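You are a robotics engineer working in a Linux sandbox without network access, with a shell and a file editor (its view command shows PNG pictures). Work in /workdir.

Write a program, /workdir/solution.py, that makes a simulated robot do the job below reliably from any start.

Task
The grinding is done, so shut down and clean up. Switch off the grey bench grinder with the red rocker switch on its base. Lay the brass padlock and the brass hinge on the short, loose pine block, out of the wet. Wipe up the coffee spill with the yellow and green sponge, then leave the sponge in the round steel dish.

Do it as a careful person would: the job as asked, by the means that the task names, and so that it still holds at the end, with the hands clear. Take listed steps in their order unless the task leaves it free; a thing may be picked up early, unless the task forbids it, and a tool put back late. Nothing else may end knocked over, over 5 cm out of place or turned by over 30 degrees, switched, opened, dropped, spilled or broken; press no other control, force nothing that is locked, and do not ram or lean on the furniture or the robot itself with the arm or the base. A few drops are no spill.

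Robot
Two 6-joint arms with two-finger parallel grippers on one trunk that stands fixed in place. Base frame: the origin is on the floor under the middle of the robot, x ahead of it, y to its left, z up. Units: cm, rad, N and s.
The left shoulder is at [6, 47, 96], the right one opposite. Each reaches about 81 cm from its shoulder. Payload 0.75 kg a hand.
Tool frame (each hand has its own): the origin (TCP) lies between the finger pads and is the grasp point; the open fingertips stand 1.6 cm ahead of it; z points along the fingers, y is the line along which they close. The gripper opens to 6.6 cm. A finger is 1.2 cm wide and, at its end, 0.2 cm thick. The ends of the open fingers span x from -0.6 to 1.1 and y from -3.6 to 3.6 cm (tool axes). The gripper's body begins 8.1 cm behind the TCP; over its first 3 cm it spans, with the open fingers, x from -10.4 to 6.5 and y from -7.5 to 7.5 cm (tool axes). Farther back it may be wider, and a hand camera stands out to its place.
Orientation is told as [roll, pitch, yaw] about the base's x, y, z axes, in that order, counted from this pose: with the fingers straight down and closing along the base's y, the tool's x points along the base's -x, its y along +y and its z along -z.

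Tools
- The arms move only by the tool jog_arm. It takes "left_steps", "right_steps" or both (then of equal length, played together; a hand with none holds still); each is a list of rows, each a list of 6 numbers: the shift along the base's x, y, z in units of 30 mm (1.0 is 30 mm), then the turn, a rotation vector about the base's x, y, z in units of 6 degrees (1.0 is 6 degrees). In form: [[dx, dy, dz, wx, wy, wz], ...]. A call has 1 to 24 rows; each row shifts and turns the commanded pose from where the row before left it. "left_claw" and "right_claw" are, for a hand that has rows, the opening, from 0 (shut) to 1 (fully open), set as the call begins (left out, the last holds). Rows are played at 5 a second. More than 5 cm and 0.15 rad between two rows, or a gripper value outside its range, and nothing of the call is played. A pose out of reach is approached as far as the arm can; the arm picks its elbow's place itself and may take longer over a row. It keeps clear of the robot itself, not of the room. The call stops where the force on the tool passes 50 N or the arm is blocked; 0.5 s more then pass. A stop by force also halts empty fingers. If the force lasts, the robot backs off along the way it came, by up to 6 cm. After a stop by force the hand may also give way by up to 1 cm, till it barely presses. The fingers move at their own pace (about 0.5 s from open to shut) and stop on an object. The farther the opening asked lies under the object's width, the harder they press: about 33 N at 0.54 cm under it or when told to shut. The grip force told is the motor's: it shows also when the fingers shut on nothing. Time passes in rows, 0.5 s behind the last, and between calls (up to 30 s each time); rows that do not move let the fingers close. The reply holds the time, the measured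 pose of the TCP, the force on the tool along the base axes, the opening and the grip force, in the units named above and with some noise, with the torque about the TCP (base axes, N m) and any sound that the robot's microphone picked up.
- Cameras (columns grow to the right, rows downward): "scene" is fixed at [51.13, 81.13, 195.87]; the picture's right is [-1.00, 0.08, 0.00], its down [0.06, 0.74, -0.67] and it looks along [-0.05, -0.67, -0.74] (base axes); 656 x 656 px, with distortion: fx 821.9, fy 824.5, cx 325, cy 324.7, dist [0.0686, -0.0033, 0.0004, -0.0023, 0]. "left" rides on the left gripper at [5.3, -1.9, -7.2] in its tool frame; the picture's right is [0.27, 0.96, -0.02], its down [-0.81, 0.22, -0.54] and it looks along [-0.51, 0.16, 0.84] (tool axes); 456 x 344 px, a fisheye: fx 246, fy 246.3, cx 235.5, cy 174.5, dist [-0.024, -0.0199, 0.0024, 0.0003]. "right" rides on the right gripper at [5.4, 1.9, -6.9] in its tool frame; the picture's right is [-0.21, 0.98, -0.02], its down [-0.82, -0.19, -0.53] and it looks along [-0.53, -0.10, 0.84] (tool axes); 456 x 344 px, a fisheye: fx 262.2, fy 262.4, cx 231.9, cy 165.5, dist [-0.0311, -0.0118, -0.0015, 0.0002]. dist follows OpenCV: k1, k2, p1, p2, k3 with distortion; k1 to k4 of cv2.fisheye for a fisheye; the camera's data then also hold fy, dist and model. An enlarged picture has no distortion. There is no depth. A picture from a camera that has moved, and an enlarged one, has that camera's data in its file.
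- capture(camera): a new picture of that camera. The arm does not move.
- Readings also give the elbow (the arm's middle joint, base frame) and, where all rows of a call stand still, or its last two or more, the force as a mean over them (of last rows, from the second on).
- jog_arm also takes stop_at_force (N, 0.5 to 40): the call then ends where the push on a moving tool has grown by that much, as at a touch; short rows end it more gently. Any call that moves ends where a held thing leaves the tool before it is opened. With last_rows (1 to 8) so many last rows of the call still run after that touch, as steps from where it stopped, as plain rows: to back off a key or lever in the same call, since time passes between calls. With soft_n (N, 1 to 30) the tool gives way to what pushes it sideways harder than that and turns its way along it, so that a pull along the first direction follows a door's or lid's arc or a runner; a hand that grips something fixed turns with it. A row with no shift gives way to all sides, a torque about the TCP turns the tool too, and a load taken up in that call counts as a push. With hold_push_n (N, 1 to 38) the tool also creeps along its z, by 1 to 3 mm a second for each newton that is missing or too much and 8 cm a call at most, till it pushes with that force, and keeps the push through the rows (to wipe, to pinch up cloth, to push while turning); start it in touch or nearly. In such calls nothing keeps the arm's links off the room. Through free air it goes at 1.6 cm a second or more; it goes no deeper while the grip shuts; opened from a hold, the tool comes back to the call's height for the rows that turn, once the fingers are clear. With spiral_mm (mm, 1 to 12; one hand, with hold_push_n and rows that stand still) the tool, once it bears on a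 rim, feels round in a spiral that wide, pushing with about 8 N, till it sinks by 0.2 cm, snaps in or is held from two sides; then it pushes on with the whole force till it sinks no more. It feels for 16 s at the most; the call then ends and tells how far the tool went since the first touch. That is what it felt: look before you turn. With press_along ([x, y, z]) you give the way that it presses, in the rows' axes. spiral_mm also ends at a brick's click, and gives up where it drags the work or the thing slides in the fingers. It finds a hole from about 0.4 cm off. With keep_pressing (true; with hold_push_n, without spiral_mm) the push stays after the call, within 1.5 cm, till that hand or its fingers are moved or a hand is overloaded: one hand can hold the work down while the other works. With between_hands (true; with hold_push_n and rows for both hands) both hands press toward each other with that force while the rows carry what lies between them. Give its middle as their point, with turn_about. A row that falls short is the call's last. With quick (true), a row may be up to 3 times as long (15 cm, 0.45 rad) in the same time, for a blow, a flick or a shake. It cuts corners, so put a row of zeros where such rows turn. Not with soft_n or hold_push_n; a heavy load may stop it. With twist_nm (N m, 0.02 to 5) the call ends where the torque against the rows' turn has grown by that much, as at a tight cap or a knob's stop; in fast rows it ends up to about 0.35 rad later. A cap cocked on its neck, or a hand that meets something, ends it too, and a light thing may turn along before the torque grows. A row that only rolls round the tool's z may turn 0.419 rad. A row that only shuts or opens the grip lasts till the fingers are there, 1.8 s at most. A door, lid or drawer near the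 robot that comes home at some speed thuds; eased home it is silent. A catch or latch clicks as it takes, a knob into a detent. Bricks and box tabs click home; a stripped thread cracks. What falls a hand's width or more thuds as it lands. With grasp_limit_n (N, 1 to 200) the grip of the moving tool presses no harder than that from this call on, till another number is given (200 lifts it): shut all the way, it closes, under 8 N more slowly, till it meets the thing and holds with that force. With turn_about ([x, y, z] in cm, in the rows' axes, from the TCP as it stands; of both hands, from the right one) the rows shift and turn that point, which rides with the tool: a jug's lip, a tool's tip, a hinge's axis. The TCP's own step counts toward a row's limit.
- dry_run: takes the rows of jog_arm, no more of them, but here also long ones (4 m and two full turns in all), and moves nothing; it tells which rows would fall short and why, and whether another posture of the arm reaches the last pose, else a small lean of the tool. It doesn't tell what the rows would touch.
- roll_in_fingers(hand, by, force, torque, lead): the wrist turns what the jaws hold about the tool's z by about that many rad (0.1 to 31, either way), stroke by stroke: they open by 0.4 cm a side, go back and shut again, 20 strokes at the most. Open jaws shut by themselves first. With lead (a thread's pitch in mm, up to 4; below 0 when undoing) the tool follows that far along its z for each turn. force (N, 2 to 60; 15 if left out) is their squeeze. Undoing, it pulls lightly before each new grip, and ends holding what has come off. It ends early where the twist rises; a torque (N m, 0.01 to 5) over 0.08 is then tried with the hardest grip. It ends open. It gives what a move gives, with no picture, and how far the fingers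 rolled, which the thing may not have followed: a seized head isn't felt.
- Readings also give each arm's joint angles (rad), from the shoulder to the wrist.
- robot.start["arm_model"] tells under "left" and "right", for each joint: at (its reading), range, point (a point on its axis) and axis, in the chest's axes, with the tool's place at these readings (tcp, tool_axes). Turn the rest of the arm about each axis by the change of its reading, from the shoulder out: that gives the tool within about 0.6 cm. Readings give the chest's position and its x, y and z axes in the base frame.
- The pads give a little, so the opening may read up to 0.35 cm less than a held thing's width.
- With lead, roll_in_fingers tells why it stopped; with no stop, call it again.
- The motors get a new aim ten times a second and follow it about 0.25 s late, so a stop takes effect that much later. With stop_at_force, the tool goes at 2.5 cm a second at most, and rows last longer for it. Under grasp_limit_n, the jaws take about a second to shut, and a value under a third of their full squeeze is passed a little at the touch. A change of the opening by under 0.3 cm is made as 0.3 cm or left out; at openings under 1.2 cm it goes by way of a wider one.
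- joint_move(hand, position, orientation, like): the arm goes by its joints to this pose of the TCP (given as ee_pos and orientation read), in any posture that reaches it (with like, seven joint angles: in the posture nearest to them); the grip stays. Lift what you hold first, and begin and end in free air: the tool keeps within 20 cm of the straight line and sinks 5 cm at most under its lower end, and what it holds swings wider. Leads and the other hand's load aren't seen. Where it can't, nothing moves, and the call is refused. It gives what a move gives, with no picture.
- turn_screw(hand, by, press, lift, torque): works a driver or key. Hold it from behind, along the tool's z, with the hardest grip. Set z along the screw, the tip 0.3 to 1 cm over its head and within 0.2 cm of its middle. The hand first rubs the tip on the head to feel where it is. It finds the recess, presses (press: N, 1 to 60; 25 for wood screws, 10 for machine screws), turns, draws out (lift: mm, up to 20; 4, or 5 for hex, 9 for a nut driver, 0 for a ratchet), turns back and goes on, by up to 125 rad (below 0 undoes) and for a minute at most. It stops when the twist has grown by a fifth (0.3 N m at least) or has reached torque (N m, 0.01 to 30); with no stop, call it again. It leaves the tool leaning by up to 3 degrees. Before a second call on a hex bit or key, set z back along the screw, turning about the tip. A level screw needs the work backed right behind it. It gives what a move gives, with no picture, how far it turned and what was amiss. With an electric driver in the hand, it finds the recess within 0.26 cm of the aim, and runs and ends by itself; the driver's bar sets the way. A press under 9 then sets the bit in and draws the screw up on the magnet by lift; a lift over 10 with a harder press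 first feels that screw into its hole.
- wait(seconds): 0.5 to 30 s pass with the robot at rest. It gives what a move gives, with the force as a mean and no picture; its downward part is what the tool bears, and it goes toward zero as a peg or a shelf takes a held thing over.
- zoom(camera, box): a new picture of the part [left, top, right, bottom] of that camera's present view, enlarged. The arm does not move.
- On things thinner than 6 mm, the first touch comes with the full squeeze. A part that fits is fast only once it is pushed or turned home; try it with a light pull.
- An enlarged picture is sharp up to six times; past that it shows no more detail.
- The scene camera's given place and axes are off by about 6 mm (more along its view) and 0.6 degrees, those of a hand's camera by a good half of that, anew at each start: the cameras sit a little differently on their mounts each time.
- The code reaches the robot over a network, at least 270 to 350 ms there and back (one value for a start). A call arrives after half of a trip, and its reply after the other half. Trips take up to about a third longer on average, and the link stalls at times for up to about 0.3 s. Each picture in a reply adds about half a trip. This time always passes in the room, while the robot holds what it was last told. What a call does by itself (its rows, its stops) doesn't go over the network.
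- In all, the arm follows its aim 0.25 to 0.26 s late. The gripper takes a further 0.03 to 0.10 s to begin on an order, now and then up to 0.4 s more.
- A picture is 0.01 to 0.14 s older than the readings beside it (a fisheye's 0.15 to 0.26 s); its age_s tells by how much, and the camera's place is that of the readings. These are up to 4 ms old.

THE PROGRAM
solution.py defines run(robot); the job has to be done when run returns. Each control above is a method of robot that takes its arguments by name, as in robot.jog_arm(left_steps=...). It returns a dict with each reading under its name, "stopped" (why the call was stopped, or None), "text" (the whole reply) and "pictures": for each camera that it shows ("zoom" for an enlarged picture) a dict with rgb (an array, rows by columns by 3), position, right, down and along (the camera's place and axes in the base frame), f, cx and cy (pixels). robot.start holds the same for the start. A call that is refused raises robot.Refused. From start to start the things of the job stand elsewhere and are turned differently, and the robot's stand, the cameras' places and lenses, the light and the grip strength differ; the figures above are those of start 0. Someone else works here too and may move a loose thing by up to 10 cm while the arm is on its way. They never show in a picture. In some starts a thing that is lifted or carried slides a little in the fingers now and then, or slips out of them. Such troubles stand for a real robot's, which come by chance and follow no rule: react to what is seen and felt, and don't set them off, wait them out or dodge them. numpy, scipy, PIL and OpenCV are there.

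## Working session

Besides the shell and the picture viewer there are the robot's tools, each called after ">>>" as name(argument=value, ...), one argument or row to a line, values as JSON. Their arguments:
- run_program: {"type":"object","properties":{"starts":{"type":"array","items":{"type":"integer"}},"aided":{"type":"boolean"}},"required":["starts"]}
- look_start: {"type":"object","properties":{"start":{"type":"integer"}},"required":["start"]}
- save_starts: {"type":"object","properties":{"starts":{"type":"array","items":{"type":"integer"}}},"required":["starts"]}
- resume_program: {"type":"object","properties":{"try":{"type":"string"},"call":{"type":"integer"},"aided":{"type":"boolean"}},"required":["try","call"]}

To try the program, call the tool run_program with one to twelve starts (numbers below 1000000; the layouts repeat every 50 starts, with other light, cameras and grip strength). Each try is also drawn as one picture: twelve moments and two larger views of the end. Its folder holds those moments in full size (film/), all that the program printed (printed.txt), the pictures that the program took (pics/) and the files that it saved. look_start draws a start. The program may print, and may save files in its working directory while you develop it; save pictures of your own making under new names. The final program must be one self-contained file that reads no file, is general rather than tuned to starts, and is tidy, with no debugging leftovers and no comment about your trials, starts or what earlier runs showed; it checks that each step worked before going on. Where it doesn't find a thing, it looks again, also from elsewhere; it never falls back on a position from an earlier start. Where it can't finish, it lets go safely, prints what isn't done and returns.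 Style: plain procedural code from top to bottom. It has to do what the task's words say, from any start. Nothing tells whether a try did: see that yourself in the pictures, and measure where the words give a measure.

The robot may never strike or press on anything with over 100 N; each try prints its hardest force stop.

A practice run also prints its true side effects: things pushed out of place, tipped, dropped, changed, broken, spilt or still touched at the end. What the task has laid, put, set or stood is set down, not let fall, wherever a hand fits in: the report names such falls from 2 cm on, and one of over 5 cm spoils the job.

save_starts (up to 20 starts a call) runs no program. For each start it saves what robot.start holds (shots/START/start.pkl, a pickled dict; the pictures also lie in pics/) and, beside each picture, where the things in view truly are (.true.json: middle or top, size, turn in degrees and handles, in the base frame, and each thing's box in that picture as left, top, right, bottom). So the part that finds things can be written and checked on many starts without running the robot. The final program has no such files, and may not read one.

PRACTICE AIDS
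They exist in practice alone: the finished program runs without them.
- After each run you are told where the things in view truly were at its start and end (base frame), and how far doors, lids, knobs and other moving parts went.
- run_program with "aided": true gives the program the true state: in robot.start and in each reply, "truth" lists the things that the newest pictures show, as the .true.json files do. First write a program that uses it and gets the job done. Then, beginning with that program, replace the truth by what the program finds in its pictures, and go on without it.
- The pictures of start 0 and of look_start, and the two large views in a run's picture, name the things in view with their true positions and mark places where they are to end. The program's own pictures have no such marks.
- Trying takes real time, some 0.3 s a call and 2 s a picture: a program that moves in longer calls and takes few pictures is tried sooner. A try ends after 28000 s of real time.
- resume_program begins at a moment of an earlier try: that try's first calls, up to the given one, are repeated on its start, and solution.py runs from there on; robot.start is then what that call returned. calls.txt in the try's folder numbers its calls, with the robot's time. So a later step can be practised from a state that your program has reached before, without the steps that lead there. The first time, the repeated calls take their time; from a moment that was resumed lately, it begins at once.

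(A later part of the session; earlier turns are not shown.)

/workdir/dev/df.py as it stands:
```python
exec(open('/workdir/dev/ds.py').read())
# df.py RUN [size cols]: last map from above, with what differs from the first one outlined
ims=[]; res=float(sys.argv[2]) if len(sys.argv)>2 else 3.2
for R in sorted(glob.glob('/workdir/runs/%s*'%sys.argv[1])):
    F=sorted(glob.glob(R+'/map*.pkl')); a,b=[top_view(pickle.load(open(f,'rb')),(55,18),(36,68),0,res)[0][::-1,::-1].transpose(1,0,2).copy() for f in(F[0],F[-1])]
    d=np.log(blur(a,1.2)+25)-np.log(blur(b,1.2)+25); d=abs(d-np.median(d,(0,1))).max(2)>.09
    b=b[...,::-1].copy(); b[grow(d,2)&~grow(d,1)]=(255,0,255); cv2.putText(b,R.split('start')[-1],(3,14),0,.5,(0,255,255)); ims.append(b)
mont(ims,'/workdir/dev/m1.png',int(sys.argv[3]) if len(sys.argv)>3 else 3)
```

>>> run_program(
  starts=[217,34,168,237,208,218,219,221,222,223],
)

```text
start 217: the program ran to its end; ended at 468 s after 277 calls; force stops 0; side effects: none; picture: runs/046_start217/film.png
truly, at the start (base frame, cm): bench grinder switch middle [80.1, -19.8, 89.5], turned to 7.0 degrees (shut -7.0, open 7.0); padlock middle [33.2, 34.9, 87.5], turned -101.0 degrees; pine block middle [42.9, 8.3, 89.0], turned -89.0 degrees; hinge middle [27.3, 20.6, 87.1], turned -14.0 degrees; sponge middle [35.1, -19.7, 88.4]; steel parts dish middle [62.9, -11.7, 89.0], turned 0.0 degrees; sanding block middle [56.7, 15.8, 88.3], turned 2.0 degrees; thick screw middle [47.7, 35.3, 87.1], turned -13.0 degrees; bench battery charger middle [60.0, 27.5, 89.3], turned -80.0 degrees; bench charger plug middle [64.6, 4.5, 87.5], turned -63.0 degrees; thick screw middle [45.1, 46.3, 87.1], turned -68.0 degrees; steel plate middle [33.8,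 51.2, 87.2], turned -68.0 degrees; driver chuck middle [59.5, 46.8, 105.8], turned to 0.0 degrees (shut 0.0, open 360.0); thick screw middle [53.5, 47.6, 87.1], turned -28.0 degrees
truly, at the end (base frame, cm): bench grinder switch middle [80.1, -19.8, 89.6], turned to -7.0 degrees (shut -7.0, open 7.0); padlock middle [43.8, 3.8, 91.9], turned -89.0 degrees; pine block middle [42.9, 8.3, 89.0], turned -89.0 degrees; hinge middle [43.0, 9.9, 91.5], turned -89.0 degrees; sponge middle [56.7, -9.1, 88.8]; steel parts dish middle [56.5, -8.8, 89.0], turned 4.0 degrees
truly, parts that move: bench grinder switch turns from -7 (shut) to 7 (open) degrees: 7 at the start, -7 to 7 on the way, -7 at the end; driver chuck turns from 0 (shut) to 360 (open) degrees: 0 at the start, 0 to 0 on the way, 0 at the end; bench grinder wheels turns from 0 (shut) to 180 (open) degrees: 643896 at the start, 643896 to 1.88279e+06 on the way, 1.88279e+06 at the end; right started screw slides from 0 (shut) to 22 (open) mm: 0 at the start, 0 to 0 on the way, 0 at the end; middle started screw slides from 0 (shut) to 22 (open) mm: 0 at the start, 0 to 0 on the way, 0 at the end; driver trigger slides from 0 (shut) to 7 (open) mm: -0 at the start, -0 to -0 on the way, -0 at the end
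dish0 dish1 P0.42 l:pad T1 P1.24 H0.48 l:hin T1 H1.49 |2.3/-3 4.0/-3 LEFT(grip_sponge 3.5 8N) r:spo wet34 wet0 T1 g0.32 g0.28 g0.00 wet0 wet0 P1.33 H1.48 All done.

start 34: the program ran to its end; ended at 424 s after 249 calls; force stops 1, the hardest at 50 N; side effects: none; picture: runs/046_start34/film.png
truly, at the start (base frame, cm): bench grinder switch middle [80.9, -27.4, 89.8], turned to 7.0 degrees (shut -7.0, open 7.0); padlock middle [33.9, 24.0, 87.8], turned 76.0 degrees; pine block middle [37.7, 3.7, 89.2], turned 66.0 degrees; hinge middle [31.5, 34.5, 87.3], turned -39.0 degrees; sponge middle [46.7, -31.7, 88.6]; steel parts dish middle [65.2, -25.1, 89.2], turned 0.0 degrees; bench charger plug middle [56.2, 2.9, 87.7], turned -101.0 degrees; sanding block middle [57.0, 9.6, 88.5], turned -3.0 degrees; thick screw middle [57.4, 30.0, 87.3], turned 22.0 degrees; bench battery charger middle [63.9, 21.0, 89.5], turned -83.0 degrees; steel plate middle [43.1, 44.8, 87.4], turned -149.0 degrees; thick screw middle [58.2, 35.3, 87.3], turned -43.0 degrees; driver chuck middle [65.2, 33.1, 106.0], turned to 0.0 degrees (shut 0.0, open 360.0)
truly, at the end (base frame, cm): bench grinder switch middle [80.9, -27.4, 89.8], turned to -7.0 degrees (shut -7.0, open 7.0); padlock middle [36.7, -0.9, 92.2], turned 67.0 degrees; pine block middle [37.7, 3.7, 89.2], turned 66.0 degrees; hinge middle [40.0, 4.0, 91.7], turned -114.0 degrees; sponge middle [70.7, -28.4, 89.0]; steel parts dish middle [70.7, -28.3, 89.2], turned 0.0 degrees
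truly, parts that move: bench grinder switch turns from -7 (shut) to 7 (open) degrees: 7 at the start, -7 to 7 on the way, -7 at the end; driver chuck turns from 0 (shut) to 360 (open) degrees: 0 at the start, 0 to 0 on the way, 0 at the end; bench grinder wheels turns from 0 (shut) to 180 (open) degrees: 566024 at the start, 566024 to 1.16399e+06 on the way, 1.16399e+06 at the end; right started screw slides from 0 (shut) to 22 (open) mm: 0 at the start, 0 to 0 on the way, 0 at the end; driver trigger slides from 0 (shut) to 7 (open) mm: -0 at the start, -0 to -0 on the way, -0 at the end; middle workbench drawer slides from 0 (shut) to 515 (open) mm: 0 at the start, 0 to 0 on the way, 0 at the end; driver pack gauge button slides from 0 (shut) to 2 (open) mm: -0 at the start, -0 to -0 on the way, -0 at the end
dish1 STOP in creep t56 r [ 72.65 -29.75   1.82] r68.8 ylS [-28.5  34.5  19.9] W56.8 F [12.  8.  6.] gap 0.65 30.8 ['stops so far: 1, the hardest at 50 N', 'stopped in row 2 (right hand): the force on the tool passed its limit at 50 N (the readings are from after the stop); the commanded pose is now the measured one']
P0.00 l:pad LEFT(carry 0.0 24N) P0.00 l:pad T1 P1.40 H0.64 l:hin T1 H1.31 |2.2/-0 4.3/3 r:spo wet0 T1 g0.03 wet0 wet0 P1.39 H1.31 All done.

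start 168: the program ran to its end; ended at 468 s after 268 calls; force stops 0; side effects: none; picture: runs/046_start168/film.png
truly, at the start (base frame, cm): bench grinder switch middle [80.9, -20.3, 89.5], turned to 7.0 degrees (shut -7.0, open 7.0); padlock middle [35.7, 23.9, 87.5], turned -32.0 degrees; pine block middle [38.5, 9.0, 88.9], turned 155.0 degrees; hinge middle [31.2, 41.5, 87.0], turned 12.0 degrees; sponge middle [35.4, -18.4, 88.3]; steel parts dish middle [63.8, -15.4, 88.9], turned 179.0 degrees; sanding block middle [59.0, 16.2, 88.2], turned 0.0 degrees; thick screw middle [49.3, 38.0, 87.0], turned -21.0 degrees; bench charger plug middle [61.9, 6.9, 87.4], turned -88.0 degrees; bench battery charger middle [62.7, 27.8, 89.2], turned -82.0 degrees; thick screw middle [49.3, 46.9, 87.0], turned -67.0 degrees; thick screw middle [56.0, 45.0, 87.0], turned 23.0 degrees; driver chuck middle [67.8, 39.0, 105.7], turned to 0.0 degrees (shut 0.0, open 360.0)
truly, at the end (base frame, cm): bench grinder switch middle [80.9, -20.3, 89.5], turned to -7.0 degrees (shut -7.0, open 7.0); padlock middle [42.2, 7.7, 91.9], turned -23.0 degrees; pine block middle [37.8, 9.1, 88.9], turned 155.0 degrees; hinge middle [33.6, 10.8, 91.4], turned 155.0 degrees; sponge middle [63.2, -14.5, 88.7]; steel parts dish middle [63.3, -14.5, 88.9], turned -177.0 degrees
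truly, parts that move: bench grinder switch turns from -7 (shut) to 7 (open) degrees: 7 at the start, -7 to 7 on the way, -7 at the end; driver chuck turns from 0 (shut) to 360 (open) degrees: 0 at the start, 0 to 0 on the way, 0 at the end; bench grinder wheels turns from 0 (shut) to 180 (open) degrees: 656073 at the start, 656073 to 1.42786e+06 on the way, 1.42786e+06 at the end; right started screw slides from 0 (shut) to 22 (open) mm: 0 at the start, 0 to 0 on the way, 0 at the end; driver trigger slides from 0 (shut) to 7 (open) mm: -0 at the start, -0 to -0 on the way, -0 at the end; middle started screw slides from 0 (shut) to 22 (open) mm: 0 at the start, 0 to 0 on the way, 0 at the end; left started screw slides from 0 (shut) to 22 (open) mm: 0 at the start, 0 to 0 on the way, 0 at the end; driver pack gauge button slides from 0 (shut) to 2 (open) mm: -0 at the start, -0 to -0 on the way, -0 at the end
dish1 P0.00 HAND P0.44 SEARCH l:pad T1 P1.12 H0.42 l:hin T1 H1.29 |1.7/-1 2.9/3 4.1/-1 r:spo wet0 T1 g0.25 g0.09 g0.80 g0.00 wet0 wet0 P1.11 H1.29 All done.

start 237: the program ran to its end; ended at 377 s after 211 calls; force stops 1, the hardest at 50 N; side effects: none; picture: runs/046_start237/film.png
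truly, at the start (base frame, cm): bench grinder switch middle [76.7, -30.9, 88.5], turned to 7.0 degrees (shut -7.0, open 7.0); padlock middle [42.5, 34.8, 86.4], turned 33.0 degrees; pine block middle [41.2, 3.3, 87.9], turned 96.0 degrees; hinge middle [29.6, 29.8, 86.1], turned 85.0 degrees; sponge middle [32.3, -31.4, 87.3]; steel parts dish middle [61.5, -15.2, 87.9], turned 43.0 degrees; bench charger plug middle [57.7, 1.8, 86.4], turned -116.0 degrees; sanding block middle [58.6, 7.7, 87.2], turned -6.0 degrees; thick screw middle [51.5, 30.8, 86.0], turned 56.0 degrees; bench battery charger middle [63.5, 18.7, 88.2], turned -88.0 degrees
truly, at the end (base frame, cm): bench grinder switch middle [76.7, -30.9, 88.5], turned to -7.0 degrees (shut -7.0, open 7.0); padlock middle [41.4, -1.4, 90.8], turned 95.0 degrees; pine block middle [41.2, 3.3, 87.9], turned 96.0 degrees; hinge middle [40.8, 8.1, 90.5], turned 94.0 degrees; sponge middle [61.7, -15.3, 87.7]; steel parts dish middle [61.5, -15.2, 87.9], turned 43.0 degrees
truly, parts that move: bench grinder switch turns from -7 (shut) to 7 (open) degrees: 7 at the start, -7 to 7 on the way, -7 at the end; bench grinder wheels turns from 0 (shut) to 180 (open) degrees: 574429 at the start, 574429 to 1.19106e+06 on the way, 1.19106e+06 at the end; right started screw slides from 0 (shut) to 22 (open) mm: 0 at the start, 0 to 0 on the way, 0 at the end; driver chuck turns from 0 (shut) to 360 (open) degrees: 0 at the start, 0 to 0 on the way, 0 at the end; driver trigger slides from 0 (shut) to 7 (open) mm: -0 at the start, -0 to -0 on the way, -0 at the end; left started screw slides from 0 (shut) to 22 (open) mm: 0 at the start, 0 to 0 on the way, 0 at the end; middle workbench drawer slides from 0 (shut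) to 515 (open) mm: 0 at the start, 0 to 0 on the way, 0 at the end; driver pack gauge button slides from 0 (shut) to 2 (open) mm: -0 at the start, -0 to -0 on the way, -0 at the end
STOP in creep t50 r [ 76.25 -30.26   3.26] r72.2 ylS [13.4 43.4  0.1] W58.2 F [19.  5.  1.] gap 0.0 0.2 ['heard: click', 'stops so far: 1, the hardest at 50 N', 'stopped in row 2 (right hand): the force on the tool passed its limit at 50 N (the readings are from after the stop); the commanded pose is now the measured one']
P0.35 l:pad T1 P1.25 H0.53 l:hin T1 H1.18 |2.0/0 4.0/-0 r:spo wet0 T1 g0.00 wet0 wet0 P1.26 H1.19 All done.

start 208: the program ran to its end; ended at 384 s after 233 calls; force stops 0; side effects: none; picture: runs/046_start208/film.png
truly, at the start (base frame, cm): bench grinder switch middle [77.8, -30.5, 88.0], turned to 7.0 degrees (shut -7.0, open 7.0); padlock middle [34.4, 14.7, 85.9], turned -97.0 degrees; pine block middle [36.4, -1.2, 87.4], turned 23.0 degrees; hinge middle [27.7, 25.1, 85.6], turned 9.0 degrees; sponge middle [36.0, -30.7, 86.9]; steel parts dish middle [67.8, -22.1, 87.5], turned 44.0 degrees; sanding block middle [54.7, 6.7, 86.7], turned 9.0 degrees; bench charger plug middle [60.4, -3.6, 85.9], turned -88.0 degrees; thick screw middle [47.3, 31.6, 85.5], turned 12.0 degrees; bench battery charger middle [60.2, 17.8, 87.7], turned -83.0 degrees; thick screw middle [55.8, 25.6, 85.5], turned 20.0 degrees; driver chuck middle [63.8, 29.0, 104.2], turned to 0.0 degrees (shut 0.0, open 360.0); steel plate middle [33.5, 43.0, 85.6], turned -69.0 degrees
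truly, at the end (base frame, cm): bench grinder switch middle [77.8, -30.5, 88.0], turned to -7.0 degrees (shut -7.0, open 7.0); padlock middle [41.0, -0.4, 90.3], turned -157.0 degrees; pine block middle [36.4, -1.2, 87.4], turned 23.0 degrees; hinge middle [34.3, -2.1, 90.0], turned 24.0 degrees; sponge middle [67.7, -22.2, 87.4]; steel parts dish middle [67.5, -21.8, 87.5], turned 48.0 degrees; steel plate middle [33.5, 43.0, 85.6], turned -69.0 degrees
truly, parts that move: bench grinder switch turns from -7 (shut) to 7 (open) degrees: 7 at the start, -7 to 7 on the way, -7 at the end; driver chuck turns from 0 (shut) to 360 (open) degrees: 0 at the start, 0 to 0 on the way, 0 at the end; bench grinder wheels turns from 0 (shut) to 180 (open) degrees: 547669 at the start, 547669 to 1.31273e+06 on the way, 1.31273e+06 at the end; driver trigger slides from 0 (shut) to 7 (open) mm: -0 at the start, -0 to -0 on the way, -0 at the end; driver pack gauge button slides from 0 (shut) to 2 (open) mm: -0 at the start, -0 to -0 on the way, -0 at the end
dish1 P0.26 l:pad T1 P1.27 H0.51 l:hin T1 H1.24 |2.1/-0 4.0/4 r:spo LEFT(wipe 3.8 7N) LEFT(wipe 3.8 7N) LEFT(wipe 3.8 7N) LEFT(wipe 3.8 7N) LEFT(wipe 3.8 7N) LEFT(wipe 3.8 7N) LEFT(wipe 3.8 9N) LEFT(wipe 3.8 7N) wet0 T1 g0.05 wet0 wet0 P1.28 H1.24 All done.

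start 218: the program ran to its end; ended at 422 s after 231 calls; force stops 0; side effects: none; picture: runs/046_start218/film.png
truly, at the start (base frame, cm): bench grinder switch middle [80.9, -20.3, 89.5], turned to 7.0 degrees (shut -7.0, open 7.0); padlock middle [35.7, 23.9, 87.5], turned -32.0 degrees; pine block middle [38.5, 8.9, 88.9], turned 155.0 degrees; hinge middle [31.2, 41.5, 87.0], turned 12.0 degrees; sponge middle [35.4, -18.4, 88.3]; steel parts dish middle [63.8, -15.4, 88.9], turned 179.0 degrees; sanding block middle [59.0, 16.2, 88.2], turned 0.0 degrees; bench charger plug middle [61.7, 7.7, 87.4], turned -93.0 degrees; thick screw middle [49.4, 38.0, 87.0], turned -21.0 degrees; bench battery charger middle [62.7, 27.7, 89.2], turned -82.0 degrees
truly, at the end (base frame, cm): bench grinder switch middle [80.9, -20.3, 89.5], turned to -7.0 degrees (shut -7.0, open 7.0); padlock middle [41.9, 6.6, 91.9], turned 155.0 degrees; pine block middle [37.9, 9.3, 88.9], turned 156.0 degrees; hinge middle [33.7, 11.0, 91.4], turned 157.0 degrees; sponge middle [63.5, -15.6, 88.7]; steel parts dish middle [63.4, -15.4, 88.9], turned -179.0 degrees
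truly, parts that move: bench grinder switch turns from -7 (shut) to 7 (open) degrees: 7 at the start, -7 to 7 on the way, -7 at the end; bench grinder wheels turns from 0 (shut) to 180 (open) degrees: 564823 at the start, 564823 to 1.31375e+06 on the way, 1.31375e+06 at the end; driver chuck turns from 0 (shut) to 360 (open) degrees: 0 at the start, 0 to 0 on the way, 0 at the end; right started screw slides from 0 (shut) to 22 (open) mm: 0 at the start, 0 to 0 on the way, 0 at the end; driver pack gauge button slides from 0 (shut) to 2 (open) mm: -0 at the start, -0 to -0 on the way, -0 at the end; driver trigger slides from 0 (shut) to 7 (open) mm: -0 at the start, -0 to -0 on the way, -0 at the end; middle started screw slides from 0 (shut) to 22 (open) mm: 0 at the start, 0 to 0 on the way, 0 at the end
dish1 P0.33 l:pad T1 P1.49 H0.52 l:hin T1 H1.47 |1.9/-2 3.5/4 LEFT(grip_sponge 3.9 8N) LEFT(grip_sponge 3.8 8N) r:spo LEFT(wipe 3.8 8N) LEFT(wipe 3.8 8N) wet0 T1 g0.01 wet0 wet0 P1.49 H1.47 All done.

start 219: the program ran to its end; ended at 415 s after 237 calls; force stops 0; side effects: none; picture: runs/046_start219/film.png
truly, at the start (base frame, cm): bench grinder switch middle [81.6, -25.7, 87.9], turned to 7.0 degrees (shut -7.0, open 7.0); padlock middle [37.7, 19.8, 85.8], turned 29.0 degrees; pine block middle [32.2, 9.4, 87.3], turned 124.0 degrees; hinge middle [38.4, 30.4, 85.4], turned 53.0 degrees; sponge middle [36.7, -29.4, 86.7]; steel parts dish middle [71.2, -17.2, 87.3], turned -30.0 degrees; sanding block middle [58.6, 10.1, 86.6], turned 2.0 degrees; bench charger plug middle [61.9, 4.8, 85.8], turned -96.0 degrees; bench battery charger middle [61.9, 21.8, 87.6], turned -80.0 degrees; thick screw middle [58.9, 29.9, 85.4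], turned 7.0 degrees; thick screw middle [46.6, 40.0, 85.4], turned -118.0 degrees; driver chuck middle [58.2, 39.5, 104.1], turned to 0.0 degrees (shut 0.0, open 360.0); steel plate middle [37.2, 45.9, 85.5], turned -130.0 degrees; thick screw middle [53.5, 40.2, 85.4], turned -67.0 degrees; driver trigger middle [64.9, 37.8, 99.7], slid to -0.0 (shut 0.0, open 0.7); cordless driver middle [67.0, 37.3, 98.0], turned 76.0 degrees
truly, at the end (base frame, cm): bench grinder switch middle [81.6, -25.7, 87.9], turned to -7.0 degrees (shut -7.0, open 7.0); padlock middle [34.6, 5.2, 90.2], turned 123.0 degrees; pine block middle [32.2, 9.4, 87.3], turned 124.0 degrees; hinge middle [29.4, 14.2, 89.8], turned 121.0 degrees; sponge middle [70.2, -17.6, 87.1]; steel parts dish middle [70.0, -17.5, 87.3], turned -25.0 degrees
truly, parts that move: bench grinder switch turns from -7 (shut) to 7 (open) degrees: 7 at the start, -7 to 7 on the way, -7 at the end; driver chuck turns from 0 (shut) to 360 (open) degrees: 0 at the start, 0 to 0 on the way, 0 at the end; driver trigger slides from 0 (shut) to 7 (open) mm: -0 at the start, -0 to -0 on the way, -0 at the end; bench grinder wheels turns from 0 (shut) to 180 (open) degrees: 594498 at the start, 594498 to 1.43506e+06 on the way, 1.43506e+06 at the end; driver pack gauge button slides from 0 (shut) to 2 (open) mm: -0 at the start, -0 to -0 on the way, -0 at the end; right started screw slides from 0 (shut) to 22 (open) mm: 0 at the start, 0 to 0 on the way, 0 at the end; middle started screw slides from 0 (shut) to 22 (open) mm: 0 at the start, 0 to 0 on the way, 0 at the end
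dish1 P0.52 l:pad T1 P1.15 H0.52 l:hin T1 H1.42 |2.7/-1 4.2/3 LEFT(grip_sponge 3.8 8N) r:spo wet0 T1 g0.00 wet0 wet0 P1.15 H1.42 All done.

start 221: the program ran to its end; ended at 408 s after 242 calls; force stops 1, the hardest at 50 N; side effects: none; picture: runs/046_start221/film.png
truly, at the start (base frame, cm): bench grinder switch middle [81.3, -31.4, 88.4], turned to 7.0 degrees (shut -7.0, open 7.0); padlock middle [41.9, 20.6, 86.3], turned -162.0 degrees; pine block middle [40.7, 0.2, 87.8], turned -77.0 degrees; hinge middle [33.4, 12.0, 85.9], turned -110.0 degrees; sponge middle [56.2, -31.8, 87.2]; steel parts dish middle [64.0, -15.2, 87.8], turned 170.0 degrees; sanding block middle [57.9, 4.2, 87.1], turned 2.0 degrees; thick screw middle [51.0, 26.2, 85.9], turned 41.0 degrees; bench battery charger middle [61.1, 15.8, 88.1], turned -80.0 degrees; bench charger plug middle [60.5, -3.7, 86.3], turned -88.0 degrees; thick screw middle [57.0, 26.1, 85.9], turned 41.0 degrees; driver chuck middle [60.6, 29.9, 104.6], turned to 0.0 degrees (shut 0.0, open 360.0); thick screw middle [51.3, 37.3, 85.9], turned -35.0 degrees; driver trigger middle [67.4, 28.9, 100.2], slid to -0.0 (shut 0.0, open 0.7); cordless driver middle [69.6, 28.6, 98.5], turned 82.0 degrees; steel plate middle [34.1, 46.1, 86.0], turned -58.0 degrees
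truly, at the end (base frame, cm): bench grinder switch middle [81.3, -31.4, 88.4], turned to -7.0 degrees (shut -7.0, open 7.0); padlock middle [41.2, -3.6, 90.7], turned 88.0 degrees; pine block middle [40.7, 0.2, 87.8], turned -77.0 degrees; hinge middle [40.5, 2.3, 90.3], turned -78.0 degrees; sponge middle [64.1, -14.4, 87.6]; steel parts dish middle [64.3, -14.8, 87.8], turned 170.0 degrees; steel plate middle [34.1, 46.1, 86.0], turned -58.0 degrees
truly, parts that move: bench grinder switch turns from -7 (shut) to 7 (open) degrees: 7 at the start, -7 to 7 on the way, -7 at the end; driver chuck turns from 0 (shut) to 360 (open) degrees: 0 at the start, 0 to 0 on the way, 0 at the end; driver trigger slides from 0 (shut) to 7 (open) mm: -0 at the start, -0 to -0 on the way, -0 at the end; bench grinder wheels turns from 0 (shut) to 180 (open) degrees: 566024 at the start, 566024 to 1.17907e+06 on the way, 1.17907e+06 at the end; right started screw slides from 0 (shut) to 22 (open) mm: 0 at the start, 0 to 0 on the way, 0 at the end; driver pack gauge button slides from 0 (shut) to 2 (open) mm: -0 at the start, -0 to -0 on the way, -0 at the end
STOP in creep t50 r [ 80.58 -30.74   3.18] r76.3 ylS [12.1 55.5  0. ] W58.9 F [10.  2.  5.] gap 0.0 0.0 ['heard: click', 'stops so far: 1, the hardest at 50 N', 'stopped in row 2 (right hand): the force on the tool passed its limit at 50 N (the readings are from after the stop); the commanded pose is now the measured one']
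P0.00 l:pad LEFT(carry 0.0 22N) P0.00 l:pad T1 P1.10 H0.48 l:hin T1 H1.19 |3.2/3 4.1/-1 LEFT(grip_sponge 3.5 6N) r:spo wet0 T1 g0.70 g0.00 wet0 wet0 P1.09 H1.18 All done.

start 222: the program ran to its end; ended at 411 s after 242 calls; force stops 0; side effects: none; picture: runs/046_start222/film.png
truly, at the start (base frame, cm): bench grinder switch middle [76.8, -25.2, 89.7], turned to 7.0 degrees (shut -7.0, open 7.0); padlock middle [36.9, 34.4, 87.7], turned -37.0 degrees; pine block middle [32.0, 5.0, 89.1], turned -46.0 degrees; hinge middle [38.5, 24.4, 87.3], turned 176.0 degrees; sponge middle [38.8, -37.5, 88.6]; steel parts dish middle [57.3, -20.7, 89.2], turned -104.0 degrees; bench charger plug middle [53.4, 5.1, 87.6], turned -91.0 degrees; sanding block middle [53.8, 10.6, 88.4], turned 2.0 degrees; thick screw middle [49.5, 29.1, 87.2], turned -9.0 degrees; bench battery charger middle [57.2, 22.3, 89.4], turned -80.0 degrees; thick screw middle [49.4, 33.2, 87.2], turned -3.0 degrees; steel plate middle [31.2, 44.6, 87.3], turned -58.0 degrees; thick screw middle [45.8, 41.7, 87.2], turned -73.0 degrees
truly, at the end (base frame, cm): bench grinder switch middle [76.8, -25.2, 89.7], turned to -7.0 degrees (shut -7.0, open 7.0); padlock middle [34.7, 0.9, 92.1], turned 134.0 degrees; pine block middle [32.0, 4.9, 89.1], turned -46.0 degrees; hinge middle [30.3, 6.2, 91.7], turned -45.0 degrees; sponge middle [57.2, -19.8, 89.0]; steel parts dish middle [57.1, -19.9, 89.2], turned -102.0 degrees; steel plate middle [31.2, 44.6, 87.3], turned -58.0 degrees
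truly, parts that move: bench grinder switch turns from -7 (shut) to 7 (open) degrees: 7 at the start, -7 to 7 on the way, -7 at the end; bench grinder wheels turns from 0 (shut) to 180 (open) degrees: 674938 at the start, 674938 to 1.4049e+06 on the way, 1.4049e+06 at the end; right started screw slides from 0 (shut) to 22 (open) mm: 0 at the start, 0 to 0 on the way, 0 at the end; driver chuck turns from 0 (shut) to 360 (open) degrees: 0 at the start, 0 to 0 on the way, 0 at the end; middle started screw slides from 0 (shut) to 22 (open) mm: 0 at the start, 0 to 0 on the way, 0 at the end; driver trigger slides from 0 (shut) to 7 (open) mm: -0 at the start, -0 to -0 on the way, -0 at the end; driver pack gauge button slides from 0 (shut) to 2 (open) mm: -0 at the start, -0 to -0 on the way, -0 at the end
dish1 P0.29 l:pad T1 P1.33 H0.35 l:hin T1 H1.22 |1.9/0 3.7/2 LEFT(grip_sponge 3.7 8N) r:spo wet0 T1 g0.00 wet0 wet0 P1.33 H1.23 All done.

start 223: the program ran to its end; ended at 430 s after 256 calls; force stops 0; side effects: none; picture: runs/046_start223/film.png
truly, at the start (base frame, cm): bench grinder switch middle [79.6, -33.0, 89.5], turned to 7.0 degrees (shut -7.0, open 7.0); padlock middle [49.6, 18.2, 87.5], turned -134.0 degrees; pine block middle [42.3, 4.6, 88.9], turned 19.0 degrees; hinge middle [37.2, 29.0, 87.1], turned -24.0 degrees; sponge middle [48.2, -34.2, 88.4]; steel parts dish middle [67.5, -26.7, 89.0], turned -68.0 degrees; sanding block middle [60.4, 5.9, 88.2], turned 5.0 degrees; bench charger plug middle [63.3, -2.5, 87.4], turned -96.0 degrees; thick screw middle [59.6, 25.9, 87.0], turned 57.0 degrees; bench battery charger middle [66.9, 16.7, 89.2], turned -88.0 degrees; steel plate middle [46.1, 41.3, 87.1],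 turned -110.0 degrees
truly, at the end (base frame, cm): bench grinder switch middle [79.6, -33.0, 89.5], turned to -7.0 degrees (shut -7.0, open 7.0); padlock middle [47.0, 5.5, 91.9], turned -161.0 degrees; pine block middle [42.7, 4.8, 88.9], turned 18.0 degrees; hinge middle [37.7, 3.1, 91.5], turned -162.0 degrees; sponge middle [67.5, -26.7, 88.8]; steel parts dish middle [67.5, -26.4, 89.0], turned -60.0 degrees
truly, parts that move: bench grinder switch turns from -7 (shut) to 7 (open) degrees: 7 at the start, -7 to 7 on the way, -7 at the end; bench grinder wheels turns from 0 (shut) to 180 (open) degrees: 553158 at the start, 553158 to 1.37098e+06 on the way, 1.37098e+06 at the end; driver chuck turns from 0 (shut) to 360 (open) degrees: 0 at the start, 0 to 0 on the way, 0 at the end; right started screw slides from 0 (shut) to 22 (open) mm: 0 at the start, 0 to 0 on the way, 0 at the end; driver trigger slides from 0 (shut) to 7 (open) mm: -0 at the start, -0 to -0 on the way, -0 at the end; driver pack gauge button slides from 0 (shut) to 2 (open) mm: -0 at the start, -0 to -0 on the way, -0 at the end
dish1 P0.24 l:pad FAIL P0.24 l:pad T1 P1.27 H0.57 l:hin T1 H1.11 |2.4/0 3.4/-4 3.7/-4 r:spo wet0 T1 g0.24 g0.15 g0.00 wet0 wet0 P1.28 H1.13 All done.
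```

```bash
cd /workdir && python3 dev/df.py 046 2.6 4 && echo ok
```

```text
ok
```

View /workdir/dev/m1.png

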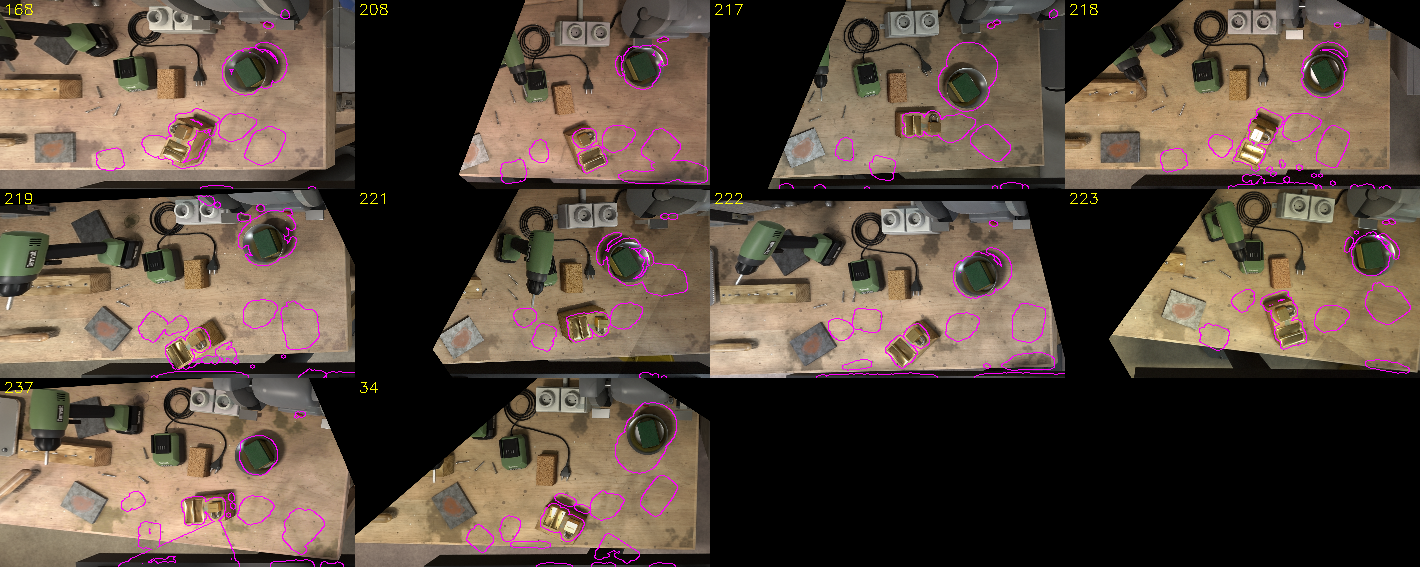

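```bash
cd /workdir && grep -n "dish\|creep" runs/046_start34/log.txt | cut -c1-230 | head -60
```

```text
13:  grip_dish[10] t34 r [ 61.29 -30.72   9.33] r57.6 ylS [-30.  36.  19.] W47.9 F [19.  8.  0.] gap 3.3 0.2 
15:> spot dish -> {pla=[ 71.  -27.4  86. ] yaw=0.00 siz=1.02 sco=0.77}
16:  grip_dish[5] t36 r [ 67.02 -34.07   6.86] r62.4 ylS [-29.6  34.8  21.1] W51.1 F [-19.  -4.  -0.] gap 3.3 0.0 
18:> spot dish -> {pla=[ 70.8 -27.4  86. ] yaw=0.00 siz=1.00 sco=0.54}
19:  grip_dish[3] t38 r [ 66.9  -34.19   6.03] r62.2 ylS [-28.7  35.   21. ] W50.8 F [5. 3. 6.] gap 3.3 0.1 
20:  grip_dish[7] t40 r [ 67.69 -33.35   2.12] r63.2 ylS [-29.5  34.9  20.9] W51.0 F [-14.  -5.   2.] gap 3.3 0.0 
21:  grip_dish[3] t42 r [ 67.48 -32.95   1.85] r63.1 ylS [-29.4  34.8  21. ] W50.8 F [8. 2. 4.] gap 3.3 0.1 
22:  grip_dish[3] t44 r [ 67.69 -32.9    2.32] r63.3 ylS [-29.4  34.8  21.1] W51.1 F [-16.  -5.  -1.] gap 3.3 0.1 
23:  grip_dish[3] t45 r [ 67.69 -32.92   2.34] r63.3 ylS [-29.   35.   20.8] W51.1 F [-14.  -5.  -1.] gap 0.32 32.1 
24:> grip_dish right -> True
25:  slide_dish[4] t47 r [ 69.78 -31.66   2.32] r65.6 ylS [-29.   35.2  20.7] W53.4 F [-23.  -8.   1.] gap 0.32 32.0 
26:  slide_dish[4] t48 r [ 71.73 -29.5    2.44] r68.0 ylS [-28.   35.3  20.2] W55.9 F [-36. -10.   2.] gap 0.49 31.8 ['heard: click']
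28:  creep[2] t50 r [ 71.92 -29.57   2.32] r68.2 ylS [-28.7  34.4  21.3] W56.0 F [-40.  -8.   4.] gap 0.53 32.3 
29:  creep[2] t52 r [ 72.1 -29.9   2.4] r68.3 ylS [-28.2  35.3  20.3] W56.1 F [-27.  -3.   4.] gap 0.55 32.1 
30:  creep[2] t53 r [ 72.35 -30.14   2.33] r68.5 ylS [-28.7  34.9  20.5] W56.3 F [-36.  -5.   7.] gap 0.65 31.9 
31:  creep[2] t54 r [ 72.5  -30.21   2.28] r68.6 ylS [-29.1  34.9  20.8] W56.4 F [-44.  -8.   5.] gap 0.72 31.8 
32:  creep[2] t56 r [ 72.65 -29.75   1.82] r68.8 ylS [-28.5  34.5  19.9] W56.8 F [12.  8.  6.] gap 0.65 30.8 ['stops so far: 1, the hardest at 50 N', 'stopped in row 2 (right hand): the force on the tool passed its limit at 50 N (
33:> creep ended [-1.91  0.47 -0.52] clicks 1
34:  slide_dish[4] t58 r [ 71.44 -29.95   1.66] r67.6 ylS [-28.3  34.5  19.9] W55.6 F [25. 13. -4.] gap 0.29 32.0 ['stops so far: 1, the hardest at 50 N']
35:  slide_dish[4] t60 r [ 69.7  -32.28   2.01] r65.4 ylS [-30.7  34.7  20.8] W53.3 F [28.  9. -5.] gap 0.27 31.6 ['stops so far: 1, the hardest at 50 N']
36:  slide_dish[3] t61 r [ 67.73 -32.98   2.55] r63.3 ylS [-29.   35.2  21. ] W51.1 F [24.  9. -6.] gap 0.26 32.1 ['stops so far: 1, the hardest at 50 N']
37:  press_with_dish[3] t62 r [ 67.64 -32.86   2.44] r63.2 ylS [-28.9  34.7  21.2] W51.0 F [-15.  -5.  -4.] gap 0.26 32.0 ['stops so far: 1, the hardest at 50 N']
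56:  creep[3] t98 l [34.4  26.03  2.11] r35.3 ylS [-15.  30.   0.] W30.1 F [ 2. -3.  4.] gap 5.89 0.0 ['stops so far: 1, the hardest at 50 N']
57:  creep[2] t99 l [34.48 25.91  1.92] r35.4 ylS [-15.3  30.   -0.1] W30.1 F [-3.  1.  5.] gap 5.89 0.0 ['stops so far: 1, the hardest at 50 N']
58:  creep[2] t100 l [34.7  25.99  1.67] r35.6 ylS [-15.4  30.1  -0. ] W30.1 F [ 0. -2.  7.] gap 5.89 0.1 ['stops so far: 1, the hardest at 50 N']
59:  creep[2] t102 l [34.61 25.99  1.42] r35.5 ylS [-15.1  30.2  -0.1] W29.9 F [ 2. -1.  7.] gap 5.89 0.0 ['stops so far: 1, the hardest at 50 N']
60:  creep[2] t103 l [34.58 26.01  1.13] r35.5 ylS [-15.  30.   0.] W29.9 F [ 0. -1.  7.] gap 5.89 0.0 ['stops so far: 1, the hardest at 50 N']
61:  creep[2] t104 l [34.6  26.01  0.89] r35.5 ylS [-15.1  30.    0.1] W29.8 F [ 1. -2.  6.] gap 5.89 0.1 ['stops so far: 1, the hardest at 50 N']
62:  creep[2] t105 l [34.59 26.03  0.63] r35.5 ylS [-14.8  30.2  -0. ] W29.6 F [ 0. -1. 11.] gap 5.87 0.0 ['stops so far: 1, the hardest at 50 N']
63:  creep[2] t107 l [34.56 25.98  0.64] r35.5 ylS [-15.8  30.2  -0.2] W29.5 F [-3. -1. 19.] gap 5.96 1.8 ['stops so far: 1, the hardest at 50 N']
64:> creep ended [-0.   -0.02  0.37] clicks 1
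87:  creep[3] t143 l [36.23 25.08  1.92] r37.3 ylS [-15.3  30.2  -0.1] W31.7 F [ 2. -1.  7.] gap 5.89 0.0 ['stops so far: 1, the hardest at 50 N']
88:  creep[3] t144 l [36.55 25.12  1.72] r37.6 ylS [-15.2  30.2  -0.5] W31.8 F [-9.  6.  2.] gap 5.89 0.0 ['stops so far: 1, the hardest at 50 N']
89:  creep[3] t146 l [36.1  25.17  1.13] r37.2 ylS [-14.9  29.6   0.3] W31.6 F [1. 0. 7.] gap 5.89 0.0 ['stops so far: 1, the hardest at 50 N']
90:  creep[2] t147 l [36.38 25.15  0.95] r37.4 ylS [-15.6  30.2   0.2] W31.4 F [ 0. -2.  7.] gap 5.89 0.0 ['stops so far: 1, the hardest at 50 N']
91:  creep[2] t148 l [36.31 25.14  0.62] r37.4 ylS [-15.2  29.8   0.1] W31.4 F [-2.  1.  5.] gap 5.89 0.1 ['stops so far: 1, the hardest at 50 N']
92:  creep[2] t149 l [36.35 25.12  0.62] r37.4 ylS [-14.8  30.1  -0.2] W31.4 F [-3.  0. 14.] gap 5.91 0.6 ['stops so far: 1, the hardest at 50 N']
93:> creep ended [ 0.03 -0.    0.35] clicks 1
106:  creep[2] t166 l [37.41  0.57  6.08] r56.1 ylS [-23.1  29.9   0.2] W51.5 F [ 12. -18.  -2.] gap 4.21 32.2 ['stops so far: 1, the hardest at 50 N']
107:  creep[3] t167 l [37.3   0.54  5.49] r56.0 ylS [-23.6  30.    0.1] W51.2 F [ 1. -3.  3.] gap 4.21 32.4 ['stops so far: 1, the hardest at 50 N']
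108:  creep[2] t168 l [37.37  0.56  5.38] r56.0 ylS [-23.7  30.    0.1] W51.2 F [-7. 10.  0.] gap 4.21 32.2 ['stops so far: 1, the hardest at 50 N']
109:  creep[2] t170 l [37.57  0.4   5.29] r56.3 ylS [-23.1  30.5  -0.2] W51.2 F [-5.  7.  4.] gap 4.21 31.7 ['stops so far: 1, the hardest at 50 N']
110:> creep ended [ 0.12 -0.08  0.24] clicks 1
135:  creep[3] t210 l [29.73 37.73  1.83] r25.5 ylS [51.  24.8 -0.3] W28.7 F [-7.  6.  2.] gap 2.81 0.0 ['stops so far: 1, the hardest at 50 N']
136:  creep[3] t211 l [29.34 37.99  1.38] r25.0 ylS [51.3 25.1 -0. ] W28.2 F [ 2. -1.  6.] gap 2.81 0.0 ['stops so far: 1, the hardest at 50 N']
137:  creep[3] t213 l [29.58 37.81  1.23] r25.3 ylS [51.7 25.1 -0.2] W28.4 F [-8.  6.  2.] gap 2.81 0.1 ['stops so far: 1, the hardest at 50 N']
138:  creep[3] t214 l [29.5  37.88  0.91] r25.2 ylS [51.2 25.   0.1] W28.2 F [-2. -2.  8.] gap 2.81 0.0 ['stops so far: 1, the hardest at 50 N']
139:  creep[2] t215 l [29.6  37.85  0.88] r25.3 ylS [50.9 25.1 -0.1] W28.1 F [-2. -2. 16.] gap 2.81 0.1 ['stops so far: 1, the hardest at 50 N']
140:> creep ended [ 0.1  -0.02  0.45] clicks 1
153:  creep[3] t233 l [40.05  7.81  6.67] r51.9 ylS [-23.4  25.    0.1] W48.8 F [ 1. -1.  5.] gap 0.53 31.9 ['stops so far: 1, the hardest at 50 N']
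154:  creep[2] t234 l [39.99  7.9   6.33] r51.8 ylS [-23.4  25.1   0.2] W48.6 F [ 0. -2.  6.] gap 0.53 32.9 ['stops so far: 1, the hardest at 50 N']
155:  creep[2] t236 l [40.    7.83  5.9 ] r51.9 ylS [-23.3  24.7  -0.1] W48.6 F [-3.  2.  3.] gap 0.53 32.0 ['stops so far: 1, the hardest at 50 N']
156:  creep[2] t237 l [40.17  7.74  5.69] r52.0 ylS [-23.5  25.1  -0.1] W48.5 F [ 2. -2.  5.] gap 0.53 32.2 ['stops so far: 1, the hardest at 50 N']
157:  creep[2] t238 l [40.13  7.89  5.34] r51.9 ylS [-23.2  25.2   0.1] W48.3 F [ 5. -4.  7.] gap 0.53 31.9 ['stops so far: 1, the hardest at 50 N']
158:  creep[2] t239 l [40.16  7.79  5.33] r52.0 ylS [-23.8  25.2  -0. ] W48.3 F [ 4. -7.  9.] gap 0.53 31.8 ['stops so far: 1, the hardest at 50 N']
159:  creep[2] t241 l [40.19  7.75  5.32] r52.1 ylS [-23.4  25.5  -0.1] W48.3 F [ 4. -3.  9.] gap 0.53 32.1 ['stops so far: 1, the hardest at 50 N']
160:> creep ended [ 0.11 -0.08  0.04] clicks 1
230:> pose_in_dish right -> ([ 69.8 -27.   86. ],17.40,30)
236:> spot dish -> {pla=[ 70.4 -26.6  86. ] yaw=0.00 siz=1.00 sco=0.41}
237:> spot dish -> {pla=[ 70.6 -26.8  86. ] yaw=0.00 siz=1.02 sco=0.96}
```

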